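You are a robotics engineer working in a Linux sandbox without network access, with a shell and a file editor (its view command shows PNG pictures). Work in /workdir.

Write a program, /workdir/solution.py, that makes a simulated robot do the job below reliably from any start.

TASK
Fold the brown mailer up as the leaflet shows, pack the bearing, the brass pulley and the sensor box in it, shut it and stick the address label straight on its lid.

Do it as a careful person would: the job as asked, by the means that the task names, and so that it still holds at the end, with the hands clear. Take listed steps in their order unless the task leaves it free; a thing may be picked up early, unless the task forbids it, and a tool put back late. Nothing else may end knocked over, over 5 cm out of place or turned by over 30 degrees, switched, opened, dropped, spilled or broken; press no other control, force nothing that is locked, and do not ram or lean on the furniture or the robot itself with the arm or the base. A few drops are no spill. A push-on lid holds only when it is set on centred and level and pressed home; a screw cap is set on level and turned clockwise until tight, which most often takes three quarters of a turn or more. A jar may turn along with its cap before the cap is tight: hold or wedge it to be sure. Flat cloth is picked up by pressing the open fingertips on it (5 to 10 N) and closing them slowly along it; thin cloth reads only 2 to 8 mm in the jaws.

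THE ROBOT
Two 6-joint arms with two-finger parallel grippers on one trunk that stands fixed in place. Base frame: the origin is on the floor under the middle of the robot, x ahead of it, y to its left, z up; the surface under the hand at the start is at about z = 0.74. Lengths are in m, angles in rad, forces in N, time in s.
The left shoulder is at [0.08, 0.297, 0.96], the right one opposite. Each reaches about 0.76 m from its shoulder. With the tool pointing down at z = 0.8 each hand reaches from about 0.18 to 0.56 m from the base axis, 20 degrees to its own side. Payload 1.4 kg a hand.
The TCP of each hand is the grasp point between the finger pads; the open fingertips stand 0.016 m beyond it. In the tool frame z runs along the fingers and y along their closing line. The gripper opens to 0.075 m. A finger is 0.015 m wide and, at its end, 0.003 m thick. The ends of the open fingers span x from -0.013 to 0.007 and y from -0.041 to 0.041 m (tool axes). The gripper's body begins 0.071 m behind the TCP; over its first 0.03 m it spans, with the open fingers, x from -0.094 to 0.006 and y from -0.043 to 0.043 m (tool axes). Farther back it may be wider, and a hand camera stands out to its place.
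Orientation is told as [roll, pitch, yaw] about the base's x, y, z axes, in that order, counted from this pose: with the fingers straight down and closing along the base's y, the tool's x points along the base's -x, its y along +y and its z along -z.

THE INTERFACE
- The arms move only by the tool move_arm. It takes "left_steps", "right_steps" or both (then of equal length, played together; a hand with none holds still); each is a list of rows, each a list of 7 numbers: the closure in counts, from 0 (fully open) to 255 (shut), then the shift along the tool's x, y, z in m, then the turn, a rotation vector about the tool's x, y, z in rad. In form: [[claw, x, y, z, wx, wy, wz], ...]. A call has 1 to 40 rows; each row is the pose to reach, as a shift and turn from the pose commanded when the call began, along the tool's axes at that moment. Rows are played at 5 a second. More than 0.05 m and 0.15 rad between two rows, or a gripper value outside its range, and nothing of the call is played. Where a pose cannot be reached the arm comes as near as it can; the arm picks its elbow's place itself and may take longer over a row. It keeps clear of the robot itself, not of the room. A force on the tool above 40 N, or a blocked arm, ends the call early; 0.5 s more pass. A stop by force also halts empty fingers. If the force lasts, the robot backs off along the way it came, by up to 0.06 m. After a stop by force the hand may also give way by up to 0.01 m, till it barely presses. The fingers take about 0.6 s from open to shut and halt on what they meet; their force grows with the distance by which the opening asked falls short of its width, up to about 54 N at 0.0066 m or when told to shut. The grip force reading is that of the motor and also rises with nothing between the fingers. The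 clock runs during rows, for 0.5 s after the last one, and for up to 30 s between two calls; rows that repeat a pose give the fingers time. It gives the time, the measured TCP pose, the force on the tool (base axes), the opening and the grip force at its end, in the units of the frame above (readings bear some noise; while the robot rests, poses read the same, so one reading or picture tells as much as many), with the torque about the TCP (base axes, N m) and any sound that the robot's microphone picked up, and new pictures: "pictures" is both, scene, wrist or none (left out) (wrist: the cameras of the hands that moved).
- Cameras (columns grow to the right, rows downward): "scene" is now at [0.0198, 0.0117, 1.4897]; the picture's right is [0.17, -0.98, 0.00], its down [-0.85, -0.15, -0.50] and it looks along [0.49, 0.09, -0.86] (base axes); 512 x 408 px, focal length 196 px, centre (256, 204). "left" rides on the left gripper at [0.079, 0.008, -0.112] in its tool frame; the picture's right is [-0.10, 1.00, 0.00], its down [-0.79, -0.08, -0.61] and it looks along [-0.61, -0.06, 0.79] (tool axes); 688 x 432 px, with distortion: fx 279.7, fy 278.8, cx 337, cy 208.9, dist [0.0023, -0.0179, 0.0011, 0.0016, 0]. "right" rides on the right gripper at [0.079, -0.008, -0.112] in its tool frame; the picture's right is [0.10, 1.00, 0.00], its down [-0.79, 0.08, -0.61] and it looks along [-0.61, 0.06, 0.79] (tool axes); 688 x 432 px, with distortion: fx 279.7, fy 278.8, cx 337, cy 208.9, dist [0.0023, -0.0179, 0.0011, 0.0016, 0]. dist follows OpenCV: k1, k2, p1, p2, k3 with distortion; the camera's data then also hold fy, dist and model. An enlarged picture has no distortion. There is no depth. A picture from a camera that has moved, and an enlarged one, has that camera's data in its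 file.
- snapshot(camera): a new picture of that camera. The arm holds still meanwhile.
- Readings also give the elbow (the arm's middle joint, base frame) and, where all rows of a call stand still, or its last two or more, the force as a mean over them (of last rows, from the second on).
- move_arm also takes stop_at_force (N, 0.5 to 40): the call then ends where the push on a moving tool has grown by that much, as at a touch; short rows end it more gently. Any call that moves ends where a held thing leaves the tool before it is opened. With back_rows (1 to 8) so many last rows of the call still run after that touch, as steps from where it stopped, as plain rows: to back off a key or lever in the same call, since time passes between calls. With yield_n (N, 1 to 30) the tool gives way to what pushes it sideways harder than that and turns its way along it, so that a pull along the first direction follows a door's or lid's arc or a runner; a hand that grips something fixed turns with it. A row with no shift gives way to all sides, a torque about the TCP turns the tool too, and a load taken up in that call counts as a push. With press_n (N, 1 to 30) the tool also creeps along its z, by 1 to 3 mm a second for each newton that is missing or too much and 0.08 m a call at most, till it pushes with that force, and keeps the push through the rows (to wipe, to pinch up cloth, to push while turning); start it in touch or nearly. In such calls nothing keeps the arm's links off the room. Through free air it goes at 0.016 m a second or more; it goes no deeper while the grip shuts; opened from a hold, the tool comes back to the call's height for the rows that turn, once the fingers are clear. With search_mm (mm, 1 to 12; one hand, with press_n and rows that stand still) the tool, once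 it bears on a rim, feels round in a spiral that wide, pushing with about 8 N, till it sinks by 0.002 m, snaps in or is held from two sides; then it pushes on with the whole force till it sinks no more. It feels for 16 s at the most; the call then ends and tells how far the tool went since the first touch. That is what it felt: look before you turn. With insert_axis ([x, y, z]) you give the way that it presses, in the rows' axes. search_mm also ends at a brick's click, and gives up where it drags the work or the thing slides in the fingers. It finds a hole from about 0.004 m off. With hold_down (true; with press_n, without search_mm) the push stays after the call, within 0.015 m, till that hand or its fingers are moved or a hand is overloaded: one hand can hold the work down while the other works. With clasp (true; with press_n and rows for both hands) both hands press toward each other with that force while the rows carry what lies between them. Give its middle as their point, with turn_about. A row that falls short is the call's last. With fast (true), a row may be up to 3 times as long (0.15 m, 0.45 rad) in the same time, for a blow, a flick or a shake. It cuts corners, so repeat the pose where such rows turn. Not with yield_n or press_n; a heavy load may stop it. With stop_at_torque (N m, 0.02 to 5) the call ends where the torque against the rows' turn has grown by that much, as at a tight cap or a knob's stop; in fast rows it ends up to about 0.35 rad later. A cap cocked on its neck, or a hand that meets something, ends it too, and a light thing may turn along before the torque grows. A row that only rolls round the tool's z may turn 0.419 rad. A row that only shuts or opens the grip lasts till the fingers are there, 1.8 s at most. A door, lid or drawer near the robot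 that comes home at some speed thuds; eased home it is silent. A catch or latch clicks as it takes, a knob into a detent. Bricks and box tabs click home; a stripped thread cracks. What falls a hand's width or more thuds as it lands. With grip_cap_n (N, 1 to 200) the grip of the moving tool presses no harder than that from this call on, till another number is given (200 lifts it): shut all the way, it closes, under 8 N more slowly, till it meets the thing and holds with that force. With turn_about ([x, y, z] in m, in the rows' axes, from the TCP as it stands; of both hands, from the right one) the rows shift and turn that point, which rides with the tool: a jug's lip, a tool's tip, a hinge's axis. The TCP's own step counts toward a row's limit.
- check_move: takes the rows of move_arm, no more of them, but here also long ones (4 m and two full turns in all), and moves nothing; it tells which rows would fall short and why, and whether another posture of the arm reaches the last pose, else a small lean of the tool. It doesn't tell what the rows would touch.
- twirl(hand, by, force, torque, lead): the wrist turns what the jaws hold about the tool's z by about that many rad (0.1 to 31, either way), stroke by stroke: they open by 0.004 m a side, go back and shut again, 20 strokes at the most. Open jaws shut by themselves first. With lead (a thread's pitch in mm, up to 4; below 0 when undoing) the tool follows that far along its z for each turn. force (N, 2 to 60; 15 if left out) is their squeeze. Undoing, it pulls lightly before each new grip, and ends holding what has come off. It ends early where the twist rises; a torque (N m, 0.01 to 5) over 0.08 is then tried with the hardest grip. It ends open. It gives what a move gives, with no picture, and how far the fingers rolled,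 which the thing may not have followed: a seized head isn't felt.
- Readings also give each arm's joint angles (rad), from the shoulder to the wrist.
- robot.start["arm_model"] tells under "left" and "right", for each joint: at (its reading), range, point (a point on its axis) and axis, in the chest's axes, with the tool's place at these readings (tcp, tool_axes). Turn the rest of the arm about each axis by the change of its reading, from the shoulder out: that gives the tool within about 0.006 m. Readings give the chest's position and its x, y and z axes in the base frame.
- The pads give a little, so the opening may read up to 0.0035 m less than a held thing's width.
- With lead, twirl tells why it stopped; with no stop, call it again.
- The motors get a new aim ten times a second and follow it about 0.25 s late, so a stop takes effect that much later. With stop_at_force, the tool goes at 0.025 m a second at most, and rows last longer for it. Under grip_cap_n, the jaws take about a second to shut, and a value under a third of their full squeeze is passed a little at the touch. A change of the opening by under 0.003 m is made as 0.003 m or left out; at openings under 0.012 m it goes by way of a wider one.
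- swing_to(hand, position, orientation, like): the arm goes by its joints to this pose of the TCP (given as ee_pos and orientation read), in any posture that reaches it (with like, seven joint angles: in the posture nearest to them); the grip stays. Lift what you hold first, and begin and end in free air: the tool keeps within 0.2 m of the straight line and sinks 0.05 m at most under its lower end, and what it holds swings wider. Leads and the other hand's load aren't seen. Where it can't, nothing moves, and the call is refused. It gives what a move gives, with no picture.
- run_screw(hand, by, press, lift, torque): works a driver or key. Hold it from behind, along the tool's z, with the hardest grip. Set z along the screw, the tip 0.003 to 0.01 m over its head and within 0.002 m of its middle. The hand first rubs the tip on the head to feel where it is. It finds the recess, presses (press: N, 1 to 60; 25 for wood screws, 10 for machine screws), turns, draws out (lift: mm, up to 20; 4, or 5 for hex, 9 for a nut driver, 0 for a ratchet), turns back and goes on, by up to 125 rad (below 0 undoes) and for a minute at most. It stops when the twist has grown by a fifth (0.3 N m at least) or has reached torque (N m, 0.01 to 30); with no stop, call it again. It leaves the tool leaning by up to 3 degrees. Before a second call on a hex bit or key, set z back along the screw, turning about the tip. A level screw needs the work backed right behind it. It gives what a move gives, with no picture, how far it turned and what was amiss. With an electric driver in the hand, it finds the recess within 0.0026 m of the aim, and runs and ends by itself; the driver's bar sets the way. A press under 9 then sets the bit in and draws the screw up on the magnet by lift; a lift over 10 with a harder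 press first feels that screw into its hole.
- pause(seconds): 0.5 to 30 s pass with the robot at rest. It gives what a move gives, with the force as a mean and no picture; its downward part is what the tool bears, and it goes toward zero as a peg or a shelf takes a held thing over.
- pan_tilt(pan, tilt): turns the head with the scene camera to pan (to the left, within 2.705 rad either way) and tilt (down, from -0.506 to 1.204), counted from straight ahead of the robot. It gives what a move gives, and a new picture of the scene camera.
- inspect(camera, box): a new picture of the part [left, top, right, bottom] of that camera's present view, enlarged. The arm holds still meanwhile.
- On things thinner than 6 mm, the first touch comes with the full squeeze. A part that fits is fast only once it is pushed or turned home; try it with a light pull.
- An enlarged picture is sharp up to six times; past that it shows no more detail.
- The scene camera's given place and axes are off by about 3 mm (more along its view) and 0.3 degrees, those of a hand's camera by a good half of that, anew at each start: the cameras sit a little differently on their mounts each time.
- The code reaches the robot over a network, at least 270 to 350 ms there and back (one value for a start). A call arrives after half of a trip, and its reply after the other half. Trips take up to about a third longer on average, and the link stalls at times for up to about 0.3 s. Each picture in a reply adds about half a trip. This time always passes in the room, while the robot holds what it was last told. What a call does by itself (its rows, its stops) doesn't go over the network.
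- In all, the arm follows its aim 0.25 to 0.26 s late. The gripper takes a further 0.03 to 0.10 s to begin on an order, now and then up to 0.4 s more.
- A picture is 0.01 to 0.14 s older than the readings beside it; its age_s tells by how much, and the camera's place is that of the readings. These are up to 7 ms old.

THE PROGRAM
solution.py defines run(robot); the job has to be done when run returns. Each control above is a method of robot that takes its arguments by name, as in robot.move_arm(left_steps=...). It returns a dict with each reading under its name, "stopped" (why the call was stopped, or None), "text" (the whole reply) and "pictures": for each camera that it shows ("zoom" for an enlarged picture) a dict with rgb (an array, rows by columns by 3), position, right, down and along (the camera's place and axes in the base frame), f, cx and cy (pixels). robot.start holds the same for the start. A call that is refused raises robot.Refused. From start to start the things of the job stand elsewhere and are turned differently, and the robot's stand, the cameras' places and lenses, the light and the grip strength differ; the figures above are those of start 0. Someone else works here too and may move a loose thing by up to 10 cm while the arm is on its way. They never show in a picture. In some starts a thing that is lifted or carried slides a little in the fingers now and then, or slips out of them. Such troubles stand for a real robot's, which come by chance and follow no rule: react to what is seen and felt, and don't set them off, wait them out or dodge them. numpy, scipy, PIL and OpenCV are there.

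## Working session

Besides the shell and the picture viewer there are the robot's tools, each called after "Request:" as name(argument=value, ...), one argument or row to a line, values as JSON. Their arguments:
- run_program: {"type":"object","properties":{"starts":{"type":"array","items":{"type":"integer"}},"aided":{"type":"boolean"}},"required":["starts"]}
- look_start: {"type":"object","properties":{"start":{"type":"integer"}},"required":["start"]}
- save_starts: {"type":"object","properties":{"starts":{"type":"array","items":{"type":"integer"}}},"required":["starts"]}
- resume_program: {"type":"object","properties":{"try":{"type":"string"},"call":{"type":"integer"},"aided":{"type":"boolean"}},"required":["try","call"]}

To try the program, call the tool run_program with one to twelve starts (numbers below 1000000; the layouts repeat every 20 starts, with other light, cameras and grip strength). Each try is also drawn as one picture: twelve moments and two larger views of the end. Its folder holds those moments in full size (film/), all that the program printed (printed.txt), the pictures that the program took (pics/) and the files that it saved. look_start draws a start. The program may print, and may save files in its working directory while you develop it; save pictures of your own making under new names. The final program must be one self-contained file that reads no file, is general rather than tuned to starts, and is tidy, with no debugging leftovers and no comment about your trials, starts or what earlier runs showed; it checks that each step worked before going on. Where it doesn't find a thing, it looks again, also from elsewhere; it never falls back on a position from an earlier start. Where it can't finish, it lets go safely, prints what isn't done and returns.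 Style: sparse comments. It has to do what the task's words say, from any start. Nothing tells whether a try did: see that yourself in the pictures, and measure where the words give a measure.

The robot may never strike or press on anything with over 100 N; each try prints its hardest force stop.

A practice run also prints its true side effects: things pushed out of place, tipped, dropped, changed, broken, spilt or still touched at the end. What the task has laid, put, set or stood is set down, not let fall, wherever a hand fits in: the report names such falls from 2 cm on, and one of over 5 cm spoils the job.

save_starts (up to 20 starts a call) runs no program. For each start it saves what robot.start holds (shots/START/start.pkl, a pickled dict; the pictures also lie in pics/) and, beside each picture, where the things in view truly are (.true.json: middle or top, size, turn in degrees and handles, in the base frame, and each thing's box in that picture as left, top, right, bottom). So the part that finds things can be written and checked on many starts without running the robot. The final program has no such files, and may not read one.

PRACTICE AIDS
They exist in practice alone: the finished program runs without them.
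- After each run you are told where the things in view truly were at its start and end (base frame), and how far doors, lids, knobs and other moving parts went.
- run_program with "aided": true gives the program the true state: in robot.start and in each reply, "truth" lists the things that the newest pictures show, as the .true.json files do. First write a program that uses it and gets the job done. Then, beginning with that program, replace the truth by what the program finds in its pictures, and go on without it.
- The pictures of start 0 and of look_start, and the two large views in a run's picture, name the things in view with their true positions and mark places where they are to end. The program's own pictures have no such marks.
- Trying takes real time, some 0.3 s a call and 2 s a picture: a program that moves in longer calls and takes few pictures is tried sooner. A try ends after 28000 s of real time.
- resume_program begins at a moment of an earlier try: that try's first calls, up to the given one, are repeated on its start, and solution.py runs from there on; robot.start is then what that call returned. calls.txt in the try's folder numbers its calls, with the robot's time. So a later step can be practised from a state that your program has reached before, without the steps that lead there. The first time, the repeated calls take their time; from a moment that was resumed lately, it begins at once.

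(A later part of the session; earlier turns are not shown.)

```bash
cd /workdir && cat src/c_fold.py
```

```text
# ---------------------------------------------------------------- folding

def polar(angle):
    return np.array([np.cos(angle * DEG), np.sin(angle * DEG)])


def span(a, b, step):
    return np.linspace(a, b, int(np.ceil(abs(b - a) / step)) + 1)


def blend(t, keys):
    return np.array([np.interp(t, list(keys), column) for column in zip(*keys.values())])


class Folder:
    """Folds the mailer. Places are in mm: toward the hand's own side, toward the lid, and up."""

    def __init__(self, arms, box):
        self.arms, self.box = arms, box
        self.rise = {h: 0.0 for h in HANDS}

    def axes(self, h):
        return self.box.R * [-SIDE[h], 1, 1]

    def place(self, h, at, R, gap, push, finger):
        """The aim that puts the middle of the fingertips, or the tip toward `finger`, at this place."""
        M = self.axes(h)
        lever = np.zeros(3) if finger is None else R[:, 1] * np.sign(R[:, 1] @ M @ finger) * gap * MM / 2
        p = self.box.centre + M @ at * MM + Z * self.rise[h]
        return Aim(p - lever, R, gap * MM, M @ push, np.cross(lever, M @ push))

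    def aim(self, h, at, pose, gap=0, push=(0, 0, 0), finger=None):
        """pose: the camera's turn from the front to the hand's own side, then the leans to that side and the front."""
        yaw, out, front = np.array(pose) * DEG
        lean = self.axes(h) @ [np.tan(out), 1e-9 - np.tan(front), 0]
        R = tool(self.box.yaw + np.pi / 2 - SIDE[h] * yaw, lean, np.arctan(np.linalg.norm(lean)))
        corner = max(4 * R[2, 0], -6 * R[2, 0]) + 2.5 * abs(R[2, 1])
        return self.place(h, at + corner * Z, R, gap, push, finger)

    def slanted(self, h, at, up, edge, push=(0, 0, 0), gap=0, finger=None):
        """Fingers that slant along `up`, their pads along `edge` and the camera away from it."""
        M, up = self.axes(h), unit(up)
        x = M @ unit((up @ edge) * up - edge)
        return self.place(h, at, np.column_stack([x, np.cross(x, M @ up), -M @ up]), gap, push, finger)

    def touched(self, h, sunk=3):
        """Takes the height at which the fingertip bears as the true one."""
        a = self.arms.aim[h]
        self.rise[h] += np.clip(self.arms.pose(h)[0][2] - a.p[2] - sunk * MM - 0.1 * MM * a.push[2], -8 * MM, 8 * MM)

    def hold(self, h, u, v, pose, force=18):
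        a = self.aim(h, (u, v, 2.6), pose)
        return [a.but(Z * z * MM) for z in (70, 22, 11, 7, 3.5, 0)] + [a.but(push=-Z * f) for f in (1, 2, 4, force)]

    def land(self, h, at, pose, gap=0, finger=None):
        a = self.aim(h, (*at, 0), pose, gap, finger=finger)
        return ([a.but(Z * z * MM) for z in (70, 22, 11, 7, 3.5, 0, -3)]
                + [self.aim(h, (*at, -3), pose, gap, (0, 0, -f), finger) for f in (1, 2, 4)])

    def clear(self, h, by=0.07):
        a = self.arms.aim[h].but(push=0 * Z, twist=0 * Z)
        return [a, a.but(Z * by)]

    def pry(self, h, hinge, length, pose, thrust, lift, angle):
        """Presses a pad on the edge of a flat panel and turns the panel up by friction."""
        A = self.arms
        hinge = np.array([*hinge, 0.0])

        def at(t, out=0.0, push=(0, 0), spin=(0, 0)):
            c, s = polar(t)
            radial, across = s * Z + c * X, c * Z - s * X
            f = -push[0] * X - push[1] * Z - spin[0] * radial + spin[1] * across
            return self.aim(h, hinge + (length + out) * radial, pose, 70, f, X)

        def turning(angles):
            return [at(t, spin=(thrust * (1 - t / 300), lift * min(1, 0.15 + t / 12))) for t in angles]

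        first = 390 / length
        for attempt in range(5):
            if attempt:
                A.go({h: [at(12), at(12, 11)] + self.land(h, (hinge + (length + 11) * X)[:2], pose, 70, X)[2:]})
            self.touched(h)
            way = [at(0, s, (f, 5)) for s, f in ((10, 1), (10, 2), (8, 3), (4, 3.5), (0, 3.5), (0, 4.5))]
            way += [at(0, 0, (f, 5)) for f in span(5.5, max(5.5, thrust), 2)]
            way += [at(0, 0, (thrust, down)) for down in (3, 1, 0)]
            A.go({h: way + turning(first * np.array([0.12, 0.37, 0.62, 1]))})
            self.note('edge', h, OTHER[h])
            if (at(0).p - A.pose(h)[0]) @ self.axes(h) @ X < 0.022:
                break
        return turning(span(1.6 * first, angle, 0.9 * first)), [at(angle - 8, spin=(thrust / 3, lift / 3)), at(angle - 15, 2), at(angle - 15, 14)]

    def pinch(self, h, grip, wide, force):
        """Comes from the side to a panel that has been turned up a little, and shuts the jaws on it."""
        side, under = self.axes(h) @ X, grip.R[:, 1] * SIDE[h]
        way = [grip.but(side * u * MM + Z * z * MM - under * 0.008, gap=wide * MM + 0.016)
               for u, z in ((36, 30), (36, 8), (34, 0), (22, 0), (10, 0))]
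        self.arms.go({h: way + [grip.but(gap=wide * MM)] + [grip] * 5}, grip_cap_n=force)

    def on_ear(self, h, wall, push=0.0):
        """The aim for jaws that hold a front ear, with the front wall at this angle."""
        c, s = polar(wall)
        t, n = np.array([0, -c, s]), np.array([0, s, c])
        up = unit([0.64 - 0.12 * s, 0.2, 0.75])
        w = unit(up - (up @ t) * t)
        return self.slanted(h, (85, -51.5, 1.3) + 36 * t + 17 * w, up, -t, push * (n - 0.5 * X))

    def front_wall(self, h):
        """Turns up an ear and lifts the front wall by it."""
        A, o = self.arms, OTHER[h]
        pose = (-5, 7, 4)
        A.go({h: [self.aside(h)] + self.land(h, (144, -72), pose, 70, X), o: self.hold(o, 36, -24, (50, 32, -4), 21)})
        up, off = self.pry(h, (85, -72), 48.3, pose, 6, 3, 48)
        A.go({h: up + up[-1:] + off})
        self.pinch(h, self.on_ear(h, 0), 24, 18)
        self.note('ear pinched', h, o, look=(85, -70))
        way = [self.on_ear(h, t, min(7, t / 3)) for t in span(6, 56, 7)]
        A.go({h: way + way[-1:]})
        self.note('lifted', h, o, look=(85, -70))
        free = self.on_ear(h, 24).but(gap=0.024)
        A.go({h: [self.on_ear(h, 38, 2), self.on_ear(h, 24), free, free, free.but(-free.R[:, 2] * 0.04)]}, grip_cap_n=200)

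    def on_wall(self, h, wall, gap=0, push=(0, 0), depth=24, u=72):
        """The aim for jaws astride the end of the front wall, the outer pad on its top edge."""
        t, n = np.array([0, *polar(180 - wall)]), np.array([0, *polar(90 - wall)])
        hand = np.array([0, *polar(180 - max(wall, 72))])
        slant = np.interp(wall, (40, 76), (32, 41)) * DEG
        p = (u, -51.5, 1.3) + 54 * t - depth * hand - 1.3 * n * (gap > 0)
        return self.slanted(h, np.maximum(p, (0, -200, 6)), np.cos(slant) * hand + np.sin(slant) * X, -X, (0, *push), gap, -Y)

    def front_over(self, h):
        """Gets behind the front wall, pushes it up, then grips it and bends it over."""
        A, o = self.arms, OTHER[h]
        start = self.on_wall(h, 15, 70).but(-self.axes(h) @ Y * 0.012)
        way = [self.aim(h, (115, -85, 80), (45, 28, 8), 70), start.but(Z * 0.055), start.but(Z * 0.015), start]
        way += [self.on_wall(h, 18, 70, (2, 0)), self.on_wall(h, 20, 70, (5, 1))]
        for t in span(26, 76, 8):
            thrust, across = np.interp(t, (35, 70), (4.5, 0)), np.interp(t, (20, 34, 76), (1.5, 4.5, 5.5))
            push = across * polar(90 - t) - thrust * polar(180 - t)
            way.append(self.on_wall(h, t, np.interp(t, (30, 76), (70, 34)), push, np.interp(t, (35, 76), (20, 24))))
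        A.go({h: way + way[-1:]})
        self.note('pushed', h, o, look=(0, -51))
        A.go({h: [self.on_wall(h, 76, 20, (4, 0)), self.on_wall(h, 78, 0, (2, -1))] + [self.on_wall(h, 80, 0, (0, -3))] * 4})
        self.note('gripped', h, o, look=(0, -51))
        A.go({o: self.clear(o, 0.03) + [self.aside(o)]})
        way = [self.on_wall(h, t, 0, (0, -5)).but(twist=-0.3 * self.box.u) for t in span(86, 144, 8)]
        A.go({h: way + way[-1:]})
        self.note('bent', h, look=(0, -51))
        free = self.on_wall(h, 82).but(gap=0.03)
        way = [self.on_wall(h, t, 0, (0, -3)) for t in span(130, 82, 12)]
        A.go({h: way + [free, free, free.but(Z * 0.05)]})
        self.note('released', h, look=(0, -51))

    def on_wing(self, h, wall, push=(0, 0)):
        """The aim for jaws that hold a wing, with the back wall and the lid at this angle."""
        t = np.array([0, *polar(min(wall * 1.04, 137))])
        up = unit([0.66, -0.28, 0.7])
        p = np.array([77, *((51.5, 1.3) + 53 * polar(wall))]) + 58 * t + 30 * unit(up - (up @ t) * t) - 8 * up
        return self.slanted(h, p, up, t, (0, *push))

    def press_wall(self, h, end, wall, force=0.0, above=0.0):
        """The aim for a fingertip on the outside of the back (end 1) or front (end -1) wall, bent far over."""
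        v, z = (51.5, 1.3) + 43 * polar(wall) + 1.3 * polar(wall - 90)
        return self.aim(h, (45, v * end, z + above), (90, 28, -15 * end), 0, (0, 0, -force))

    def back_wall(self, h):
        """Turns up a wing of the lid, and by it bends the back wall over."""
        A, o = self.arms, OTHER[h]
        pose = (-10, 6, 18)
        A.go({h: self.land(h, (133, 166), pose, 70, X), o: self.clear(o, 0.04) + self.hold(o, 55, 150, (35, 24, 24))})
        up, off = self.pry(h, (77, 166), 45, pose, 6.5, 3.5, 55)
        A.go({h: up + up[-1:] + off})
        self.pinch(h, self.on_wing(h, 0), 28, 14)
        self.note('wing pinched', h, o)
        A.go({o: self.clear(o, 0.05) + self.hold(o, 40, 5, (80, 21, 3), 21)})
        way = [self.on_wing(h, t, min(3.5, t / 6) * polar(90 + t)) for t in span(6, 74, 10)]
        A.go({h: way + [self.on_wing(h, t) for t in (62, 50, 38)]})
        A.go({o: self.clear(o, 0.06) + self.hold(o, 132, -5, (-15, 32, 6), 22)})
        self.note('moved', h, o)
        way = [self.on_wing(h, t, t / 32 * polar(np.interp(t, (0, 105, 136), (90, 195, 265)))).but(-Z * 0.004 * (t < 110))
               for t in span(50, 136, 10)]
        A.go({h: way + way[-1:]})
        self.note('wall 136', h, o, look=(0, 51))
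        beside = self.aim(o, (145, 15, 65), (30, 32, -8))
        A.go({o: self.clear(o, 0.02) + [beside, self.press_wall(o, 1, 135, 0, 35), self.press_wall(o, 1, 135, 0, 5)]})
        self.note('beside', h, o, look=(0, 51))
        A.go({h: [self.on_wing(h, t, (0, -2)) for t in (138, 143, 148, 153, 156)],
              o: [self.press_wall(o, 1, t, f) for t, f in ((138, 1), (143, 3), (148, 6), (153, 9), (156, 9))]})
        self.note('pressed', h, o, look=(0, 51))
        A.go({h: [self.on_wing(h, t, (0, -2)) for t in (159, 162, 162)],
              o: [self.press_wall(o, 1, t, f) for t, f in ((159, 11), (162, 13), (162, 13))]})
        self.note('pressed', h, o, look=(0, 51))
        A.go({h: [self.on_wing(h, t, (0, -2)) for t in (165, 168, 168)],
              o: [self.press_wall(o, 1, t, f) for t, f in ((165, 15), (168, 17), (168, 17))]})
        self.note('pressed', h, o, look=(0, 51))
        A.go({h: [self.on_wing(h, t, (0, -2.5)) for t in (160, 148, 136, 136, 136)],
              o: [self.press_wall(o, 1, 160, 8), self.press_wall(o, 1, 148, 2), self.press_wall(o, 1, 135), self.press_wall(o, 1, 135, 0, 35), beside]})
        A.go({o: [self.aside(o)]})
        way = [self.on_wing(h, t, (0, (90 - t) / 15)) for t in span(126, 90, 12)]
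        free = way[-1].but(gap=0.03)
        A.go({h: way + [free, free, free.but(-free.R[:, 2] * 0.05)]}, grip_cap_n=200)
        self.note('released', h, o, look=(0, 51))

    def steady(self, h, box, depth=26, u=56):
        """Grips the front wall, slides the mailer to a new place and presses it down there."""
        def at(wall, gap=0, down=0):
            return self.on_wall(h, wall, gap, (0, -down), depth, u)
        wide = at(82).but(gap=0.04)
        way = [self.aside(h), wide.but(Z * 0.05), wide] + [at(82)] * 4
        self.box = box
        self.arms.go({h: way + [at(84)] * 2 + [at(86, 0, 4), at(88, 0, 16)]}, step=0.02)

    def aside(self, h):
        return self.aim(h, (165, -20, 110), (30, 15, 8))

    def ear(self, h, end):
        """Sweeps an ear of the back (end 1) or front (end -1) wall round till it nearly meets its wall."""
        A = self.arms
        poses = ({-30: (10, 52, 24), 30: (10, 52, 34), 68: (15, 52, 38), 85: (45, 47, 38), 100: (75, 46, 32), 115: (90, 44, 26)}
                 if end > 0 else {0: (55, 28, 18), 75: (75, 32, 10), 150: (82, 45, -5)})

        def at(t, r=36, push=0.0):
            u, v = (85, 56 if end > 0 else 53) + r * polar(-t) + 4 * polar(90 - t)
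            f = push * polar(-90 - t)
            return self.aim(h, (u, v * end, 19 if end > 0 else 14), blend(t, poses), 0, (f[0], f[1] * end, 0))

        side = self.axes(h) @ X
        start = at(-30, 42)
        A.go({h: [start.but(side * 0.04 + Z * 0.06), start.but(side * 0.03 + Z * 0.01), start]})
        self.note('ear start', h)
        way = [at(t, 38, max(0, t / 110, (t - 110) / 16)) for t in span(-10, 156, 15)]
        A.go({h: way + way[-1:]})
        self.note('ear over', h, look=(85, 0))
        way = [at(t) for t in span(135, 75, 20)]
        A.go({h: way + [way[-1].but(side * 0.03 + Z * 0.05)]})
        self.note('ear free', h, look=(85, 0))

    def upright(self, h):
        """Pulls the back wall upright by its ear."""
        def at(wall, gap=0, push=0, u=85):
            v, z = (51.5, 1.3) + 30 * polar(wall) + 25 * polar(wall + 90)
            return self.aim(h, (u, v, z - 3), (0, 0, wall - 47), gap, (0, -push / 4, -push)).but(twist=self.box.u * push / 35)
        A = self.arms
        wide = at(72, 50, u=88)
        A.go({h: [wide.but(Z * 0.06 - self.box.v * 0.02), wide.but(Z * 0.02), wide, at(72, 20)] + [at(72)] * 4}, grip_cap_n=200)
        A.go({h: [at(77, 0, 3), at(83, 0, 6), at(89, 0, 9)] + [at(94, 0, 11)] * 3})
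        self.note('ear down', h, look=(85, 0))
        free = at(90, 30)
        A.go({h: [at(90, 0, 3), at(90)] + [free] * 3 + [free.but(Z * 0.05 - self.box.v * 0.03)]})
        self.note('let go', h, look=(85, 0))

    def let_go(self, h, gap=0.03, by=0.07):
        a = self.arms.aim[h].but(push=0 * Z, twist=0 * Z)
        self.arms.go({h: [a] + [a.but(gap=gap)] * 3 + [a.but(-a.R[:, 2] * by, gap=gap), self.aside(h)]}, grip_cap_n=200)

    def side_top(self, h):
        """Turns up the inner wall of a side and bends it well over."""
        A, v, pose = self.arms, -30, (-6, 6, 20)
        A.go({h: self.land(h, (212, v), pose, 70, X)})
        way = self.pry(h, (125, v), 75.5, pose, 4, 2, 30)[0]
        way += [self.aim(h, (u, v, z), pose, 70, (-f, 0, 0), X) for u, z, f in ((170, 42, 2), (150, 44, 1.5), (128, 44, 1.5), (112, 41, 1))]
        way += [self.aim(h, (105, v, 34), pose, 70, (-0.5, 0, -1), X)] * 2
        A.go({h: way})
        self.note('top bent', h, look=(120, 0))
        A.go({h: [self.aim(h, (u, v, z), pose, 70, finger=X) for u, z in ((118, 52), (140, 70), (165, 85))]})
        self.note('top free', h, look=(120, 0))

    def side_wall(self, h):
        """Shovels the outer wall up, then squeezes the inner wall down over the ears till its tab is in the slot."""
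        A, v = self.arms, -20

        def at(u, z, out, gap, push=(0, 0)):
            return self.aim(h, (u, v, z), (0, out, 22), gap, (push[0], 0, push[1]), X)

        way = [at(185, 50, 42, 75)] + self.land(h, (160, v), (0, 42, 22), 75, X)[1:]
        A.go({h: way})
        self.touched(h)
        way = [at(u, 0, 42, 75, (-f, -1.5)) for u, f in ((156, 1), (150, 2), (144, 3), (140, 4), (139, 5))]
        for t in (3, 7, 12, *span(19, 92, 10)):
            thrust, across = np.interp(t, (20, 60), (5, 0.5)), np.interp(t, (0, 25, 90), (0.5, 3, 4))
            u, z = (88.3, 1.3) + np.interp(t, (10, 50), (50, 43)) * polar(t) + 2 * polar(t - 90)
            way.append(at(u, z, 42, 75, across * polar(t + 90) - thrust * polar(t)))
        A.go({h: way + way[-1:]})
        self.note('side up', h, look=(85, 0))

    def side_down(self, h):
        """Squeezes the inner wall down over the ears, then drags it lower till its tab clicks into the slot."""
        A, v = self.arms, -20

        def at(u, z, out, gap, push=(0, 0)):
            return self.aim(h, (u, v, z), (0, out, 22), gap, (push[0], 0, push[1]), X)

        A.go({h: [at(90, z, out, gap, (-f, -d)) for z, out, gap, f, d in (
            (44, 40, 56, 4, 0), (44, 34, 44, 4, 0), (40, 27, 42, 3.5, 0.5), (35, 20, 40, 3, 1.5), (26, 10, 38, 2, 3), (18, 2, 36, 1, 3))]})
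        A.clicked = False
        for attempt in range(4):
            A.go({h: [self.on_side(h, 30, 0, 19, -10)] * 2 + [self.on_side(h, 0, 0, 19, -10)] * 5
                  + [self.on_side(h, 0, 0, 19, out) for out in (-4, 3, 3, 0, 0)]}, grip_cap_n=200)
            self.note('squeezed', h, look=(85, 0))
            if A.gap(h) < 0.012:
                way = [self.on_side(h, 0, 4 + roll / 2 + 2 * attempt, 19, -roll).but(twist=SIDE[h] * self.box.v * roll / 8.5)
                       for roll in (4, 8, 12, 15, 15, 15)]
                A.go({h: way})
                self.note('rolled', h, look=(85, 0))
                A.go({h: [way[-1].but(gap=0.012), way[2].but(gap=0.02), self.on_side(h, 30, 0, 19, -8), self.on_side(h, 30)]})
                if A.clicked:
                    return
        raise Failed('a side wall does not latch')

    def on_side(self, h, gap=0, down=0, z=26, out=0):
        return self.aim(h, (85 - out / 2, -20, z), (0, out, 22), gap, (0, 0, -down))

    def hold_side(self, h, box=None):
        """Grips a finished side wall, slides the mailer to a new place and presses it down there."""
        self.arms.go({h: [self.on_side(h, 30)] + [self.on_side(h)] * 5}, grip_cap_n=200)
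        self.box = box or self.box
        way = [self.on_side(h, 0, f).but(twist=SIDE[h] * self.box.v * f / 30) for f in (0, 0, 4, 12)]
        self.arms.go({h: way}, step=0.02)

    def by_wing(self, h, u, v, gap, push=(0, 0, 0), z=110):
        """The aim for jaws that come from the side, astride the upright lid; the left ones pass under the tuck flap."""
        up, edge = ((0.83, 0.03, 0.56), -Z) if h == 'left' else ((0.76, -0.03, 0.65), Z)
        return self.slanted(h, (u, 53 + v, z), up, edge, push, gap)

    def hold_lid(self, h):
        way = [self.aside(h), self.by_wing(h, 150, 0, 44, z=150), self.by_wing(h, 125, 0, 44), self.by_wing(h, 56, 0, 44)]
        self.arms.go({h: way + [self.by_wing(h, 56, 0, 0)] * 6 + [self.by_wing(h, 56, 0, 0, (0, 0, -7))]}, grip_cap_n=200)

    def wing(self, h):
        """Sweeps a wing forward with one finger till it is inside the jaws."""
        path = (145, 22, 0, 0), (113, 20, 0, 0), (112, 0, 0, 1), (108, -18, 1, 2), (96, -30, 1.5, 1.5), (78, -33, 2, 0), (64, -31, 2, -0.5), (52, -27, 2, 0)
        self.arms.go({h: [self.by_wing(h, 145, 0, 54, z=125)] + [self.by_wing(h, u, v + 27, 54, (-inward, -forward, 0)) for u, v, inward, forward in path]})
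        self.note('wing over', h, OTHER[h], look=(85, 50))

    def first_wing(self, h):
        """Squeezes the wing so far that it springs back square."""
        A = self.arms
        self.wing(h)
        A.go({h: [self.by_wing(h, 51, -7, 17, (-1, 0, 0))] * 5}, grip_cap_n=200)
        A.go({h: [self.by_wing(h, u, -8, 44, z=z) for u, z in ((52, 110), (56, 110), (85, 110), (110, 125))] + [self.aside(h)]})
        self.note('wing free', h, OTHER[h], look=(85, 50))

    def last_wing(self, h):
        """Folds the second wing while the other hand holds the tuck flap, then holds the lid through it."""
        A, o = self.arms, OTHER[h]
        way = [self.aside(o).but(Z * 0.09)] + [self.on_lid(o, 89, along, 0, gap) for along, gap in ((165, 36), (112, 36))]
        A.go({o: way + [self.on_lid(o, 89, 112)] * 5 + [self.on_lid(o, 89, 112, push=(-8, 0))]})
        self.note('flap pinched', h, o, look=(0, 50))
        A.go({h: [self.by_wing(h, 56, 0, gap) for gap in (0, 30, 44, 44)]})
        self.wing(h)
        A.go({h: [self.by_wing(h, 51, -7, 17, (-1, 0, 0))] * 2 + [self.by_wing(h, 52, -1.3, 0)] * 4 + [self.by_wing(h, 52, -1.3, 0, (0, 0, -7))]})
        self.note('wing squeezed', h, o, look=(85, 50))
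        A.go({o: [self.on_lid(o, 89, along, 0, gap) for along, gap in ((112, 0), (112, 30), (112, 30), (165, 30))]})

    def on_lid(self, h, lid, along, over=0.0, gap=0, push=(0, 0), lean=None, finger=None):
        """The aim for jaws at the lid's far edge; `lid` is its slope, `along` and `over` count from its hinge."""
        t, n = np.array([0, *polar(180 - lid)]), np.array([0, *polar(90 - lid)])
        hand = t if lean is None else np.array([0, *polar(90 + lean)])
        return self.slanted(h, (-10, 52.3, 54.5) + along * t + over * n, hand + 0.85 * X, -X, push[0] * t + push[1] * n, gap, finger)

    def flap(self, h):
        """Pushes the tuck flap over with one finger while the other hand holds the lid, and stays on it."""
        A, o = self.arms, OTHER[h]
        held, rest = A.aim[o], A.pose(o)[0]
        force, t, r, give = 6.5, 0.0, 38.0, 0.0

        def at(angle, force):
            up, front = r * polar(angle)
            return self.on_lid(h, 89, 100 + up, 3 - front - give, 54, force * polar(-90 - angle), finger=-Y)

        def against(way):
            return [held.but(push=held.push - self.box.v * f, twist=self.box.u * f * 0.06) for f in (a.push @ self.box.v for a in way)]

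        start = self.on_lid(h, 89, 100 + r, 18, 54, finger=-Y)
        A.go({h: [start.but(Z * 0.032), start]})
        A.settle(h)
        way = [at(0, 2), at(0, 4.5)]
        for _ in range(14):
            way += [at(t + ahead, force) for ahead in (6, 12, 12)]
            A.go({h: way, o: against(way)})
            give = np.clip(2 * (rest - A.pose(o)[0]) @ self.box.v / MM, -6, 10)
            tip = (A.pose(h)[0] - self.on_lid(h, 89, 100, 3 - give, 54, finger=-Y).p) / MM
            tip = np.array([tip[2], -tip @ self.box.v - 0.3 * force])
            was, t, way = t, np.arctan2(tip[1], tip[0]) / DEG, []
            r = np.clip(np.linalg.norm(tip), 33, 38)
            self.note('flap %.0f r %.0f give %.0f force %.1f' % (t, np.linalg.norm(tip), give, force), h, o, look=(0, 50))
            force = min(force + np.clip((was + 13 - t) / 8, -1.2, 1.5), 15)
            if t > 78:
                break
        A.go({h: self.squeeze_flap(h), o: [held]}, grip_cap_n=200)
        self.note('flap held', h, o, look=(0, 50))

    def squeeze_flap(self, h):
        return [self.on_lid(h, 89, along, 1.5, gap, (-f, 0), finger=Y) for along, gap, f in
                ((96, 42, 7), (91, 36, 7), (84, 30, 7), (78, 24, 6), (78, 16, 4), (78, 16, 2), (78, 16, 1), (78, 16, 1))]

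    def shut(self, h):
        """Squeezes the tuck flap, lowers the lid by it and lets the flap spring out behind the front wall."""
        A = self.arms
        o = OTHER[h]
        A.go({o: [self.by_wing(o, u, -5, gap) for u, gap in ((52, 0), (52, 14), (52, 14), (75, 16), (100, 20), (135, 20))] + [self.aside(o)]})
        self.note('flap squeezed', h, look=(0, 50))
        way = [self.on_lid(h, t, 78, 1.5, 16, finger=Y).but(push=-Z * 4, twist=self.box.u * 0.15) for t in span(84, 37, 10)]
        A.go({h: way + way[-1:]})
        self.note('lowered', h, look=(0, 0))
        A.go({h: [self.on_lid(h, t, 78, 1.3, gap, (0, -3), lean, Y) for t, lean, gap in
                  ((31, 52, 16), (26, 48, 19), (21, 45, 19), (15, 42, 22), (15, 42, 22))]})
        self.note('entered', h, look=(0, 0))
        A.go({h: [self.on_lid(h, t, 78, 1.3, gap, (0, -3.5), lean, Y) for t, lean, gap in ((14, 30, 31), (13, 15, 44), (12, 8, 56))]})
        self.note('unrolled', h, look=(0, 0))
        A.go({h: [self.on_lid(h, t, 78, 1.3, 56, (0, -f), 8, Y) for t, f in ((10, 5), (4, 7), (0, 9), (-1, 10), (-1, 10))]})
        self.note('home', h, look=(0, 0))
        A.go({h: self.clear(h, 0.12) + [self.aside(h).but(Z * 0.08)]})
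        self.note('off', h, look=(0, 0))
```

```bash
cd /workdir && cat src/d_pack.py src/x_dbg.py src/e5.py src/e9.py; cat dev/tools.py mk lq lg wz
```

```text
# ---------------------------------------------------------------- the parts

FINGER = ((-4, 6, 2.5, 0), (-15, 6, 4.5, 13), (-27, 6, 6.5, 26), (-45, 7, 13, 43), (-63, 8, 20, 60), (-94, 9, 25, 72))
BODY = ([(x, y, z) for x in (68, 97) for y in (-14, 14) for z in (114, 142)] + [(x, 0, 125) for x in (20, 45)]
        + [(x, y, 98) for x in (-94, -44, 6) for y in (-43, 43)]
        + [(-44 + r * c, r * s, z) for r, z in ((29, 130), (45, 170), (45, 215)) for c, s in map(polar, range(0, 360, 45))])


def hull(a):
    """Points on the hand."""
    jaws = [(x, s * (a.gap * 500 + t), z) for *ends, t, z in FINGER for x in (*ends, sum(ends) / 2) for s in (-1, 1)]
    return a.p + (np.array(jaws + BODY) * [MM, MM, -MM]) @ a.R.T


class Solid(Box):
    """An upright thing with a rounded rectangle for its foot; sizes are in mm."""

    def __init__(self, centre, yaw, half, radius, top):
        super().__init__(centre, yaw)
        self.half, self.radius, self.top = np.array(half) * MM, radius * MM, top * MM

    def beside(self, P):
        q = abs((P - self.centre) @ self.R)[..., :2] - self.half
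        return np.linalg.norm(np.maximum(q, 0), axis=-1) + np.minimum(q.max(-1), 0) - self.radius

    def distance(self, P):
        return np.maximum(self.beside(P), P[..., 2] - TABLE - self.top).min()


SHAPES = {'bearing': ((0, 0), 23.5, 18), 'pulley': ((0, 0), 21, 26), 'sensor box': ((39, 22), 0, 26)}


class Part(Solid):
    def __init__(self, name, centre, yaw=0.0):
        super().__init__(centre, yaw, *SHAPES[name])
        self.name, self.width = name, 2 * (self.half[1] + self.radius)

    def grip(self, yaw, lean, gap, above=0.0):
        """The aim for jaws round the part, leaning toward the camera."""
        R = tool(yaw, -heading(yaw), lean)
        p = self.centre + R @ [2 * MM, 0, 9 * MM]
        p[2] = TABLE + above + (0.011 if self.half[0] else 0.004) + 0.006 * np.sin(lean)
        return Aim(p, R, gap)


def room(h, a, solids):
    """How much room the hand has at this aim, from the things round it, the robot and the ends of its reach."""
    P = hull(a)
    body = (np.hypot(P[:, 0], np.maximum(abs(P[:, 1]) - 0.3, 0) * 0.5) - 0.175).min()
    return min([(inverse(h, a.p, a.R)[1] - 0.06) / 10, body, P[-len(BODY):, 2].min() - TABLE - 0.005] + [s.distance(P) for s in solids])


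def best_grip(part, leans, solids):
    """The yaw, lean and opening that leave the left hand most room."""
    yaws = part.yaw + np.array([0, np.pi]) if part.half[0] else np.arange(0, 360, 10) * DEG
    options = []
    for yaw in yaws:
        for lean in leans:
            for gap in (OPEN, part.width + 0.014):
                space = min(room('left', part.grip(yaw, lean * DEG, gap, z), solids) for z in (0, 0.06))
                options.append((min(space, 0.012) + gap / 8 - abs(lean - leans[0]) / 1e4 + np.cos(yaw) / 1e3, space, yaw, lean * DEG, gap))
    return max(options)[1:]


PACKING = {'bearing': (42, (16, 8), (30, 16), (35, 20), (35, 29)),
           'pulley': (23, (-4, -16), (6, -24), (33, -24), (35, -17)),
           'sensor box': (36, (-27, 0), (-27, 2))}


def pick(A, part, yaw, lean, gap):
    h = 'left'
    a = part.grip(yaw, lean, gap)
    A.go({h: [a.but(Z * 0.09), a.but(Z * 0.035)]})
    A.settle(h)
    A.go({h: [a]}, step=0.012)
    A.settle(h, tries=1)
    A.go({h: [a.but(gap=0)] * 7}, grip_cap_n=25)
    A.go({h: [a.but(Z * 0.03, gap=0), a.but(Z * 0.05, gap=0)]}, step=0.012)
    A.settle(h, within=0.003)
    return abs(A.gap(h) - part.width) < 0.006


def stow(F, part, lean):
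    A, h = F.arms, 'left'

    def at(place, z, gap=0):
        return Part(part.name, F.box.at(*place)).grip(F.box.yaw + np.pi / 2, lean, gap, CARD + z * MM)

    _, entry, *path, end = PACKING[part.name]
    v = (A.aim[h].p - F.box.centre) @ F.box.v / MM
    A.go({h: [at((-230, v), 55), at((-200, entry[1] - 16), 82), at((entry[0] - 20, entry[1] - 14), 82), at(entry, 70)]}, step=0.025)
    A.settle(h)
    F.note('over', h, look=(0, 0))
    A.go({h: [at(entry, 12)]}, step=0.012)
    A.settle(h)
    F.note('in', h)
    A.go({h: [at(place, 12) for place in (*path, end, end)]}, step=0.008)
    F.note('there', h)
    A.go({h: [at(end, z) for z in (7, 3, 0, -3, -5, -5)]})
    F.note('down', h)
    wide = part.width + 0.008
    way = [at(end, -4, wide)] * 4 + [at(end, 14, wide), at((end[0] * 0.7, end[1] - 14), 40, wide), at((end[0] * 0.6, min(end[1], 0) - 30), 80, wide)]
    A.go({h: way + [F.aside(h)]}, step=0.015)
    F.note('out', h, look=(0, 0))


import sys, time, pickle
sys.stdout = open('log.txt', 'w', buffering=1)
np.set_printoptions(linewidth=200, suppress=True)
T0 = time.time()
TRUTH = {}


def show(A, h, tag=''):
    p, R = A.pose(h); a = A.aim[h]
    print('[%.0f/%.0f]' % (A.reply['time_s'], time.time() - T0), tag, h[0], np.round(p * 1000), 'err', np.round((p - a.p) * 1000, 1),
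          'rot', np.round(rotvec(R @ a.R.T) / DEG, 1), 'F', np.round(A.force(h)), 'gap %.1f' % (A.gap(h) * 1000))


def angles(r):
    ab = lambda n: ''.join(w[0] for w in n.replace('brown mailer ', '').split()) if n != 'brown mailer lid' else 'lid'
    o = ' '.join('%s=%s' % (ab(t['name']), round(t['now'], 1) if 0.25 < abs(t['now']) < 5 or 'back wall' in t['name'] else round(t['now'])) for t in sorted(r.get('truth', []), key=lambda t: t['name']) if 'now' in t and abs(t['now']) > 1.9)
    for t in r.get('truth', []):
        if t['name'] == 'brown mailer': o += ' | %s yaw %s tilt %s' % (t['centre'], t['yaw'], t['tilt'])
    for key, name, sg in (('bw', 'back ear', 1), ('fw', 'front ear', -1), ('L', 'wing', 1)):
        if key + '=' in o: continue
        for t in r.get('truth', []):
            if name in t['name'] and 'axis' in t and 'F' in TRUTH:
                ax = np.array(t['axis']); ax *= np.sign(ax[2])
                if ax[2] > 0.05: o += ' (%s %.1f)' % (key, np.arctan2(ax[2], sg * ax @ TRUTH['F'].box.v) / DEG); break
    if 'click' in r['text']: o += ' CLICK'
    return o


def truepose(r):
    m = [t for t in r['truth'] if t['name'] == 'brown mailer'][0]
    a0 = m['yaw'] * DEG
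    d = [wrap(np.arctan2(t['axis'][1], t['axis'][0]) - a0, np.pi / 2) for t in r['truth'] if 'axis' in t and abs(t['axis'][2]) < 0.05]
    d = [x for x in d if abs(x) < 0.03]
    return np.array(m['centre'][:2] + [0.74]), a0 + (np.mean(d) if d else 0)


def peek(A, P, half=50, tag=''):
    if 'sp' not in TRUTH: TRUTH['sp'] = A.robot.snapshot(camera='scene')['pictures']['scene']
    p = TRUTH['sp']; d = P - np.array(p['position']); z = d @ p['along']
    c = np.array([p['cx'] + p['f'] * (d @ p['right']) / z, p['cy'] + p['f'] * (d @ p['down']) / z])
    b = half * 408 / 512
    r = A.robot.inspect(camera='scene', box=[int(c[0] - half), int(c[1] - b), int(c[0] + half), int(c[1] + b)])
    print('   ', tag, angles(r))
    return r


PARK = {h: Aim([0.25, 0.5 * SIDE[h], 0.99], DOWN, OPEN) for h in HANDS}


def calibrate(A, box):
    cal = {h: Calibration(h) for h in HANDS}
    mid = box.at(0, 50)
    x = np.clip(mid[0], 0.33, 0.40); y = np.clip(mid[1], -0.08, 0.08)
    poses = [((0, .10, .10), -20), ((0, .13, .07), -70), ((-.03, .11, .12), -45)]
    for k, (d, yaw) in enumerate(poses):
        A.go({h: [Aim(np.array([x + d[0], y + d[1] * SIDE[h], TABLE + d[2]]), tool(yaw * DEG * SIDE[h], Y * SIDE[h], 0.15 if k != 1 else 0), OPEN)] for h in HANDS}, step=0.045, pictures='wrist')
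        for h in HANDS:
            ok = cal[h].add(A, View(A.reply['pictures'][h]), box)
    for h in HANDS:
        print(h, len(cal[h].shots), np.round(cal[h].x[:6] / DEG, 2), np.round(cal[h].x[6:9] * 1000, 1))
        A.aim[h] = Aim(*A.pose(h), OPEN)
    return cal


class Counted:
    def __init__(self, robot):
        self.r, self.n, self.last = robot, 0, robot.start
        self.start, self.Refused = robot.start, robot.Refused

    def __getattr__(self, name):
        def call(**k):
            self.n += 1
            self.last = getattr(self.r, name)(**k)
            return self.last
        return call


def note(F, tag, *hands, look=None):
    A = F.arms; o = '%3d [%.0f] %s:' % (A.robot.n, A.reply['time_s'], tag)
    for h in hands:
        p, R = A.pose(h); a = A.aim[h]; M = F.axes(h)
        o += ' %s %s err %s gap %.0f F %s' % (h[0], np.round(M.T @ (p - F.box.centre) * 1000).astype(int), np.round(M.T @ (p - a.p) * 1000).astype(int), A.gap(h) * 1000, np.round(M.T @ A.force(h)).astype(int))
        if tag == 'landed': o += ' rise %.1f' % (F.rise[h] * 1000)
    if 'click' in A.reply['text']: o += ' CLICK'
    print(o)
    if look is not None:
        r = peek(A, F.box.centre + F.axes(hands[0]) @ [look[0] * 0.5, look[1] * 0.5, 30] * MM, 42)


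class Pk(pickle.Pickler):
    def persistent_id(self, o):
        return o.__name__ if isinstance(o, type) and o.__module__ == Pk.__module__ else None

    def reducer_override(self, o):
        if type(o).__module__ == Pk.__module__ and not isinstance(o, type):
            return type(o).__new__, (type(o),), vars(o)
        return NotImplemented


class Upk(pickle.Unpickler):
    def persistent_load(self, name):
        return globals()[name]


def staged(robot, make, stages):
    try:
        staged_(robot, make, stages)
    except Exception:
        import traceback; print(traceback.format_exc()[-900:])
    try:
        A = TRUTH['F'].arms
        if TRUTH.get('park', False):
            A.go({h: [A.aim[h].but(push=0 * Z, twist=0 * Z), A.aim[h].but(Z * 0.08, push=0 * Z, twist=0 * Z), Aim([0.3, 0.56 * SIDE[h], 1.02], tool(0, -X - Y * SIDE[h], 0.9), 0.03)] for h in HANDS}, step=0.048, turn=0.145)
    except Exception as e:
        print(e)
    robot.pan_tilt(pan=2.5, tilt=-0.5)


def staged_(robot, make, stages):
    import glob, os
    robot = Counted(robot); key = lambda r: (r['time_s'], tuple(r['left_ee_pos']), tuple(r['right_ee_pos']))
    k0 = 0
    if robot.start['time_s'] > 0:
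        flat = lambda k: np.r_[k[0] / 200, k[1], k[2]]
        files = [f for f in sorted(glob.glob('/workdir/runs/*_%s/state_*.pkl' % os.getcwd().split('_')[-1]), reverse=True)
                 if abs(float(f[:-4].split('_')[-1]) - robot.start['time_s']) < 3] or sorted(glob.glob('/workdir/runs/*/state_*.pkl'), reverse=True)[:40]
        d, st = min(((np.linalg.norm(flat(s[0]) - flat(key(robot.start))), s) for s in (Upk(open(f, 'rb')).load() for f in files)), key=lambda x: x[0])
        print('resumed', st[1], 'mismatch %.4f' % d, robot.start['time_s'], st[0][0])
        _, done, robot.n, sa, sf = st
        F = make(robot, False); F.arms.__dict__.update(sa); F.__dict__.update(sf)
        k0 = [n for n, _ in stages].index(done) + 1
    else:
        F = make(robot, True)
    TRUTH['F'] = F
    for name, fn in stages[k0:]:
        fn(F)
        if robot.last is not F.arms.reply: F.arms.reply = robot.pause(seconds=0.5)
        print('== after', name, 'call', robot.n, 'real %d' % (time.time() - T0))
        plain = lambda o, skip: {k: v for k, v in vars(o).items() if k not in skip}
        save = (key(F.arms.reply), name, robot.n, plain(F.arms, ('robot', 'reply')), plain(F, ('arms', 'robot')))
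        with open('state_%s_%.1f.pkl' % (name, F.arms.reply["time_s"]), 'wb') as f: Pk(f).dump(save)


def tipzoom(A, h):
    c = (340, 175)
    A.robot.inspect(camera=h, box=[c[0] - 110, c[1] - 70, c[0] + 110, c[1] + 68])


def hpeek(F, cam, P, half=80, tag=''):
    A = F.arms
    p, R = A.pose(cam); s = SIDE[cam]
    at = p + R @ (np.array([0.079, 0.008 * s, -0.112 - TIP]))
    M = R @ np.array([[-0.10 * s, 1, 0], [-0.79, -0.08 * s, -0.61], [-0.61, -0.06 * s, 0.79]]).T
    d = M.T @ (P - at); c = np.array([337, 209]) + 279 * d[:2] / d[2]
    b = half * 432 / 688
    c = np.clip(c, [half, b], [688 - half, 432 - b])
    r = A.robot.inspect(camera=cam, box=[int(c[0] - half), int(c[1] - b), int(c[0] + half), int(c[1] + b)])
    print('   ', tag, angles(r))
    return r


Folder.note = note


def make(robot, fresh):
    A = Arms(robot)
    return Folder(A, Box(*truepose(robot.start)) if fresh else None)


def cal(F):
    F.arms.robot.pan_tilt(pan=0, tilt=1.1)
    F.cal = calibrate(F.arms, F.box)
    F.w = 'left' if F.box.at(0, 150)[1] > 0 else 'right'
    F.o = OTHER[F.w]


def relook(F):
    r = peek(F.arms, F.box.at(0, 30), 70, 'relook')
    if any(t['name'] == 'brown mailer' for t in r['truth']): F.box = Box(*truepose(r))
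    else:
        T = {t['name'].replace('brown mailer ', ''): t for t in r['truth']}
        a, b = T.get('left outer wall'), T.get('right outer wall')
        if a and b:
            d = np.subtract(b['centre'], a['centre']); F.box = Box(np.add(a['centre'], b['centre']) / 2, np.arctan2(d[1], d[0]))
    print('    box', np.round(F.box.centre[:2], 3), round(F.box.yaw / DEG, 1))


def back(F):
    F.arms.go({F.w: [F.aside(F.w)]}); relook(F); F.back_wall(F.w)


def ears1(F):
    F.arms.go({F.w: [F.aside(F.w)], F.o: F.clear(F.o, 0.04) + [F.aside(F.o)]}); relook(F)
    F.steady(F.o, Box((0.405, 0.03), -90 * DEG)); print(F.box.centre); relook(F)
    F.ear(F.w, 1); F.ear(F.w, -1)


def swap(F):
    A = F.arms
    F.let_go(F.o); relook(F)
    F.hold_side(F.w, Box((0.405, -0.01), -90 * DEG)); relook(F)


def ears2(F):
    F.ear(F.o, 1); F.ear(F.o, -1)


def lid0(F):
    F.arms.go({F.o: F.clear(F.o, 0.06) + [F.aside(F.o)]})
    F.hold_side(F.w, Box((0.415, 0.02), -90 * DEG)); F.let_go(F.w); relook(F)


def tparts(F):
    r = F.arms.robot.snapshot(camera='scene'); T = {t['name']: t for t in r['truth']}
    out = {}
    for n, k in (('bearing', 'bearing'), ('pulley', 'brass pulley'), ('sensor box', 'sensor box')):
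        if k in T:
            out[n] = Part(n, T[k]['centre'], T[k]['yaw'] * DEG)
            print('  ', n, np.round((out[n].centre - F.box.centre) @ F.box.R * 1000)[:2], T[k]['centre'][2], T[k]['tilt'], T[k]['yaw'], end='')
    print()
    return out


def pack(name):
    def stage(F):
        A = F.arms
        if name == 'bearing':
            A.go({'left': [PARK['left']], 'right': [PARK['right']]})
        P = tparts(F); part = P.pop(name)
        solids = list(P.values()) + [Solid(F.box.centre, F.box.yaw, (90, 55), 0, 57), Solid(F.box.at(0, 53), F.box.yaw, (122, 3), 0, 205)]
        space, *grip = best_grip(part, [PACKING[name][0]], solids); print(name, space, np.round(np.array(grip[:2]) / DEG), grip[2])
        v = (part.centre - F.box.centre) @ F.box.v / MM; a = part.grip(*grip)
        A.go({'left': [A.aim['left'].but(p=F.box.at(-230, -20, 110)), a.but(p=F.box.at(-230, v, 110))]})
        print(pick(A, part, *grip), A.gap('left')); show(A, 'left')
        stow(F, part, grip[1]); relook(F); tparts(F)
        assert abs(F.box.yaw / DEG + 90) < 12
    return stage


def wing1(F):
    F.arms.go({'left': [F.aside('left')], 'right': [F.aside('right')]})
    F.hold_lid('left'); F.note('lid held', 'left'); F.first_wing('right')


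def wing2(F):
    F.last_wing('left')


STAGES = [('cal', cal), ('lift', lambda F: F.front_wall(F.w)), ('front', lambda F: (relook(F), F.front_over(F.w))), ('back', back), ('ears1', ears1),
    ('again', lambda F: F.ear(F.w, 1)), ('upright', lambda F: F.upright(F.w)), ('top1', lambda F: F.side_top(F.w)), ('side1', lambda F: F.side_wall(F.w)), ('down1', lambda F: F.side_down(F.w)),
    ('swap', swap), ('ears2', ears2), ('top2', lambda F: (relook(F), F.side_top(F.o))), ('side2', lambda F: F.side_wall(F.o)), ('down2', lambda F: F.side_down(F.o)),
    ('lid0', lid0), ('bearing', pack('bearing')), ('pulley', pack('pulley')), ('sensor', pack('sensor box')),
    ('wing1', wing1), ('wing2', wing2), ('flap', lambda F: F.flap('right')), ('shut', lambda F: F.shut('right'))]


def run(robot):
    staged(robot, make, STAGES[:[n for n, _ in STAGES].index(LAST) + 1])


def lgrip(c, d, al, psi, gap=0.02, inn=-28):
    s = np.cross(Z, d); m = np.cos(al * DEG) * d - np.sin(al * DEG) * Z; y = -np.cross(m, s)
    z = np.cos(psi * DEG) * m + np.sin(psi * DEG) * s
    return Aim(c + d * inn * MM, np.column_stack([np.cross(y, z), y, z]), gap)


def lab(A, P, half=42):
    r = peek(A, P, half)
    print([(t['centre'], t['yaw'], t['tilt'], t['size'], t['foot_top_z']) for t in r['truth'] if 'label' in t['name'] and 'feeder' not in t['name']])


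def shove(F):
    A = F.arms
    relook(F)
    at = lambda h, v, z: F.aim(h, (60, v, z), (90, 22, 8))
    ways = {h: [F.aside(h), at(h, -76, 90), at(h, -74, 32), at(h, -58, 30)] for h in HANDS}
    F.box = Box((0.45, 0.02), -90 * DEG)
    A.go({h: ways[h] + [at(h, -57, 30)] * 2 + [at(h, -72, 32), at(h, -75, 90), F.aside(h)] for h in HANDS}, step=0.02); relook(F)


def label1(F):
    A = F.arms
    c, d = np.array([0.46, -0.329, 0.8145]), heading(-1 * DEG)
    g = lgrip(c, d, 20, -30, 0.028, -28)
    pre = g.but(-g.R[:, 2] * 0.04)
    A.go({'right': [Aim([0.33, -0.25, 0.92], tool(0.8), 0.028)]})
    A.swing('right', pre.but(Z * 0.05)); A.go({'right': [pre]}); A.settle('right'); show(A, 'right', 'pre')
    A.go({'right': [g]}, step=0.012); A.settle('right'); show(A, 'right', 'in')
    A.go({'right': [g.but(gap=0)] * 6}, grip_cap_n=20); show(A, 'right', 'shut')
    A.go({'right': [g.but(Z * 0.015, gap=0)]}, step=0.005)
    A.go({'right': [g.but(Z * 0.06 - d * 0.02, gap=0)]}, step=0.01); show(A, 'right', 'up'); hpeek(F, 'right', g.p + d * 0.02, 110)


def label2(F):
    A = F.arms
    c, d = F.box.at(18, 2, 54), F.box.v
    far = c + d * 0.039
    def at(t, al, gap=0, back=0):
        g = lgrip(far + 0.067 * (np.sin(t * DEG) * Z - np.cos(t * DEG) * d) - d * back * MM, d, al, -30, gap * MM, 0)
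        return g.but(-g.R[:, 1] * gap * MM / 2)
    g = at(29, 24)
    A.go({'right': [g.but(Z * 0.05), g.but(Z * 0.012)]}); A.settle('right'); show(A, 'right', 'over'); lab(A, c)
    A.go({'right': [g, at(20, 24), at(12, 24), at(12, 24)]}, step=0.005); show(A, 'right', 'down'); lab(A, c); hpeek(F, 'right', g.p + d * 0.02, 110)
    a = F.aim('left', (-18, 22, 54), (90, 33, -5))
    A.go({'left': [a.but(Z * z * MM) for z in (80, 22, 11, 7, 3.5, 0)] + [a.but(push=-Z * f) for f in (1, 2, 4, 10)]}); show(A, 'left', 'pin'); lab(A, c); hpeek(F, 'right', g.p + d * 0.02, 110)
    A.go({'right': [at(12, 24, 12)] * 4}); show(A, 'right', 'open')
    for back in (10, 20, 32):
        A.go({'right': [at(12, 24, 12, back)]}, step=0.005); show(A, 'right', 'back'); lab(A, c); hpeek(F, 'right', g.p + d * 0.02, 110)
    A.go({'right': [at(12, 24, 12, 40).but(Z * 0.05), Aim([0.33, -0.25, 0.92], tool(0.8), 0.024)]}); lab(A, c)


STAGES += [('shove', shove), ('label1', label1), ('label2', label2)]
LAST = 'shut'


def fine(F, tag):
    r = peek(F.arms, F.box.at(0, 0, 30), 42, tag)
    print('     ', ' '.join('%s=%.1f' % (''.join(w[0] for w in t['name'].split()[2:]), t['now']) for t in r['truth'] if 'now' in t))


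def presses(F):
    A, h = F.arms, 'right'
    relook(F)
    for u, v, f, hold in ((0, -36, 6, 1), (0, -36, 14, 1), (0, -36, 14, 12), (-30, -10, 14, 1), (45, -36, 22, 1)):
        a = F.aim(h, (u, v, 51), (90, 25, 5))
        A.go({h: [a.but(Z * z * MM) for z in (70, 45, 35, 28, 22, 16, 11, 7, 3.5, 0)] + [a.but(push=-Z * k) for k in (2, 4, f)]})
        print(u, v, f, hold, [l for l in A.reply['text'].split('\n') if 'sound' in l or 'heard' in l or 'click' in l]); F.note('pressed', h)
        A.robot.pause(seconds=hold); fine(F, 'held')
        A.go({h: [a.but(push=-Z * k) for k in (f / 2, 2, 0)] + [a.but(Z * z * MM) for z in (3, 6, 10, 15, 20, 30, 40, 70)]})
        print([l for l in A.reply['text'].split('\n') if 'sound' in l or 'heard' in l or 'click' in l]); fine(F, 'free')


STAGES.insert([n for n, _ in STAGES].index('shut') + 1, ('presses', presses))
LAST = 'presses'


def run(robot):
    A = Arms(robot)
    A.go({h: [A.aim[h].but(Z * max(0, 0.99 - A.aim[h].p[2])), PARK[h]] for h in HANDS}, step=0.045)
    r = robot.pan_tilt(pan=0, tilt=1.1)
    T = {t['name']: t for t in r['truth']}
    pickle.dump(T, open('truth.pkl', 'wb'))
    for c in (130, 256, 382):
        robot.inspect(camera='scene', box=[c - 85, 140, c + 85, 276])
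    for n in ('address label', 'bearing', 'brass pulley', 'sensor box'):
        if n in T:
            peek(A, np.array(T[n]['centre']), 42)
    peek(A, np.array([0.68, 0, 0.8]), 85)
    robot.pan_tilt(pan=2.5, tilt=-0.5)
import json,sys,glob
sys.path.insert(0,'/workdir/dev')
from base import *
from PIL import Image
def loadpic(f):
    f=f[:-4] if f.endswith('.png') else f
    p=json.load(open(f+'.json')); p['rgb']=np.array(Image.open(f+'.png').convert('RGB'))
    return p
def rect(p,O,A,B,ra,rb,res=0.0005):
    a=np.arange(ra[0],ra[1],res); b=np.arange(rb[1],rb[0],-res)
    P=np.asarray(O)+a[None,:,None]*np.asarray(A)+b[:,None,None]*np.asarray(B)
    q=proj(p,P).astype(np.float32)-0.5
    return cv2.remap(p['rgb'],q[...,0],q[...,1],cv2.INTER_CUBIC)
def grid(im,ra,rb,res,step=0.01):
    im=im.copy(); ov=im.copy()
    for a in np.arange(np.ceil(ra[0]/step-1e-6)*step,ra[1],step):
        x=int(round((a-ra[0])/res)); cv2.line(ov,(x,0),(x,im.shape[0]),(255,255,0) if abs(a)<1e-6 else (0,255,255),1)
    for b in np.arange(np.ceil(rb[0]/step-1e-6)*step,rb[1],step):
        y=int(round((rb[1]-b)/res)); cv2.line(ov,(0,y),(im.shape[1],y),(255,255,0) if abs(b)<1e-6 else (0,255,255),1)
    im=cv2.addWeighted(im,0.75,ov,0.25,0)
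    for a in np.arange(np.ceil(ra[0]/step/2-1e-6)*step*2,ra[1],step*2):
        cv2.putText(im,'%d'%round(a*1000),(int((a-ra[0])/res)-10,10),0,0.35,(255,255,0))
    for b in np.arange(np.ceil(rb[0]/step/2-1e-6)*step*2,rb[1],step*2):
        cv2.putText(im,'%d'%round(b*1000),(0,int((rb[1]-b)/res)+4),0,0.35,(255,255,0))
    return im
#!/bin/bash
cd /workdir; cat src/a_core.py src/b_see.py src/c_fold.py src/d_pack.py src/x_dbg.py src/$1.py > solution.py; python3 -m py_compile solution.py
python3 dev/fake.py
#!/bin/bash
/workdir/lg $1 | sed 's/bw=[^ ]* //; s/[lr][io]w=[0-9]* //g; s/[lr]wt=[0-9]*//g; s/[lr][fb]e=[0-9]* //g; s/, 0.741\]/]/; s/tilt 0//; s/(L [0-9.]*)//' | tr -s ' '
#!/usr/bin/env python3
import sys,glob,re
for f in sorted(glob.glob('/workdir/runs/%s*/log.txt'%sys.argv[1])):
    print('##',f.split('/')[-2]); print(re.sub(' +',' ',re.sub(r' [a-z]+=-?0(?![.\d])','',open(f).read())),end='')
#!/usr/bin/env python3
import sys,glob,os
from PIL import Image
kind=sys.argv[2]
fs=[f for f in sorted(glob.glob('/workdir/runs/%s*/pics/*zoom.png'%sys.argv[1])) if kind=='a' or (Image.open(f).width>600)==(kind=='w')]
if len(sys.argv)>5: fs=eval('fs[%s]'%sys.argv[5])
os.system('python3 /workdir/dev/mont.py %s %s %s'%(sys.argv[3],sys.argv[4],' '.join(fs)))
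```

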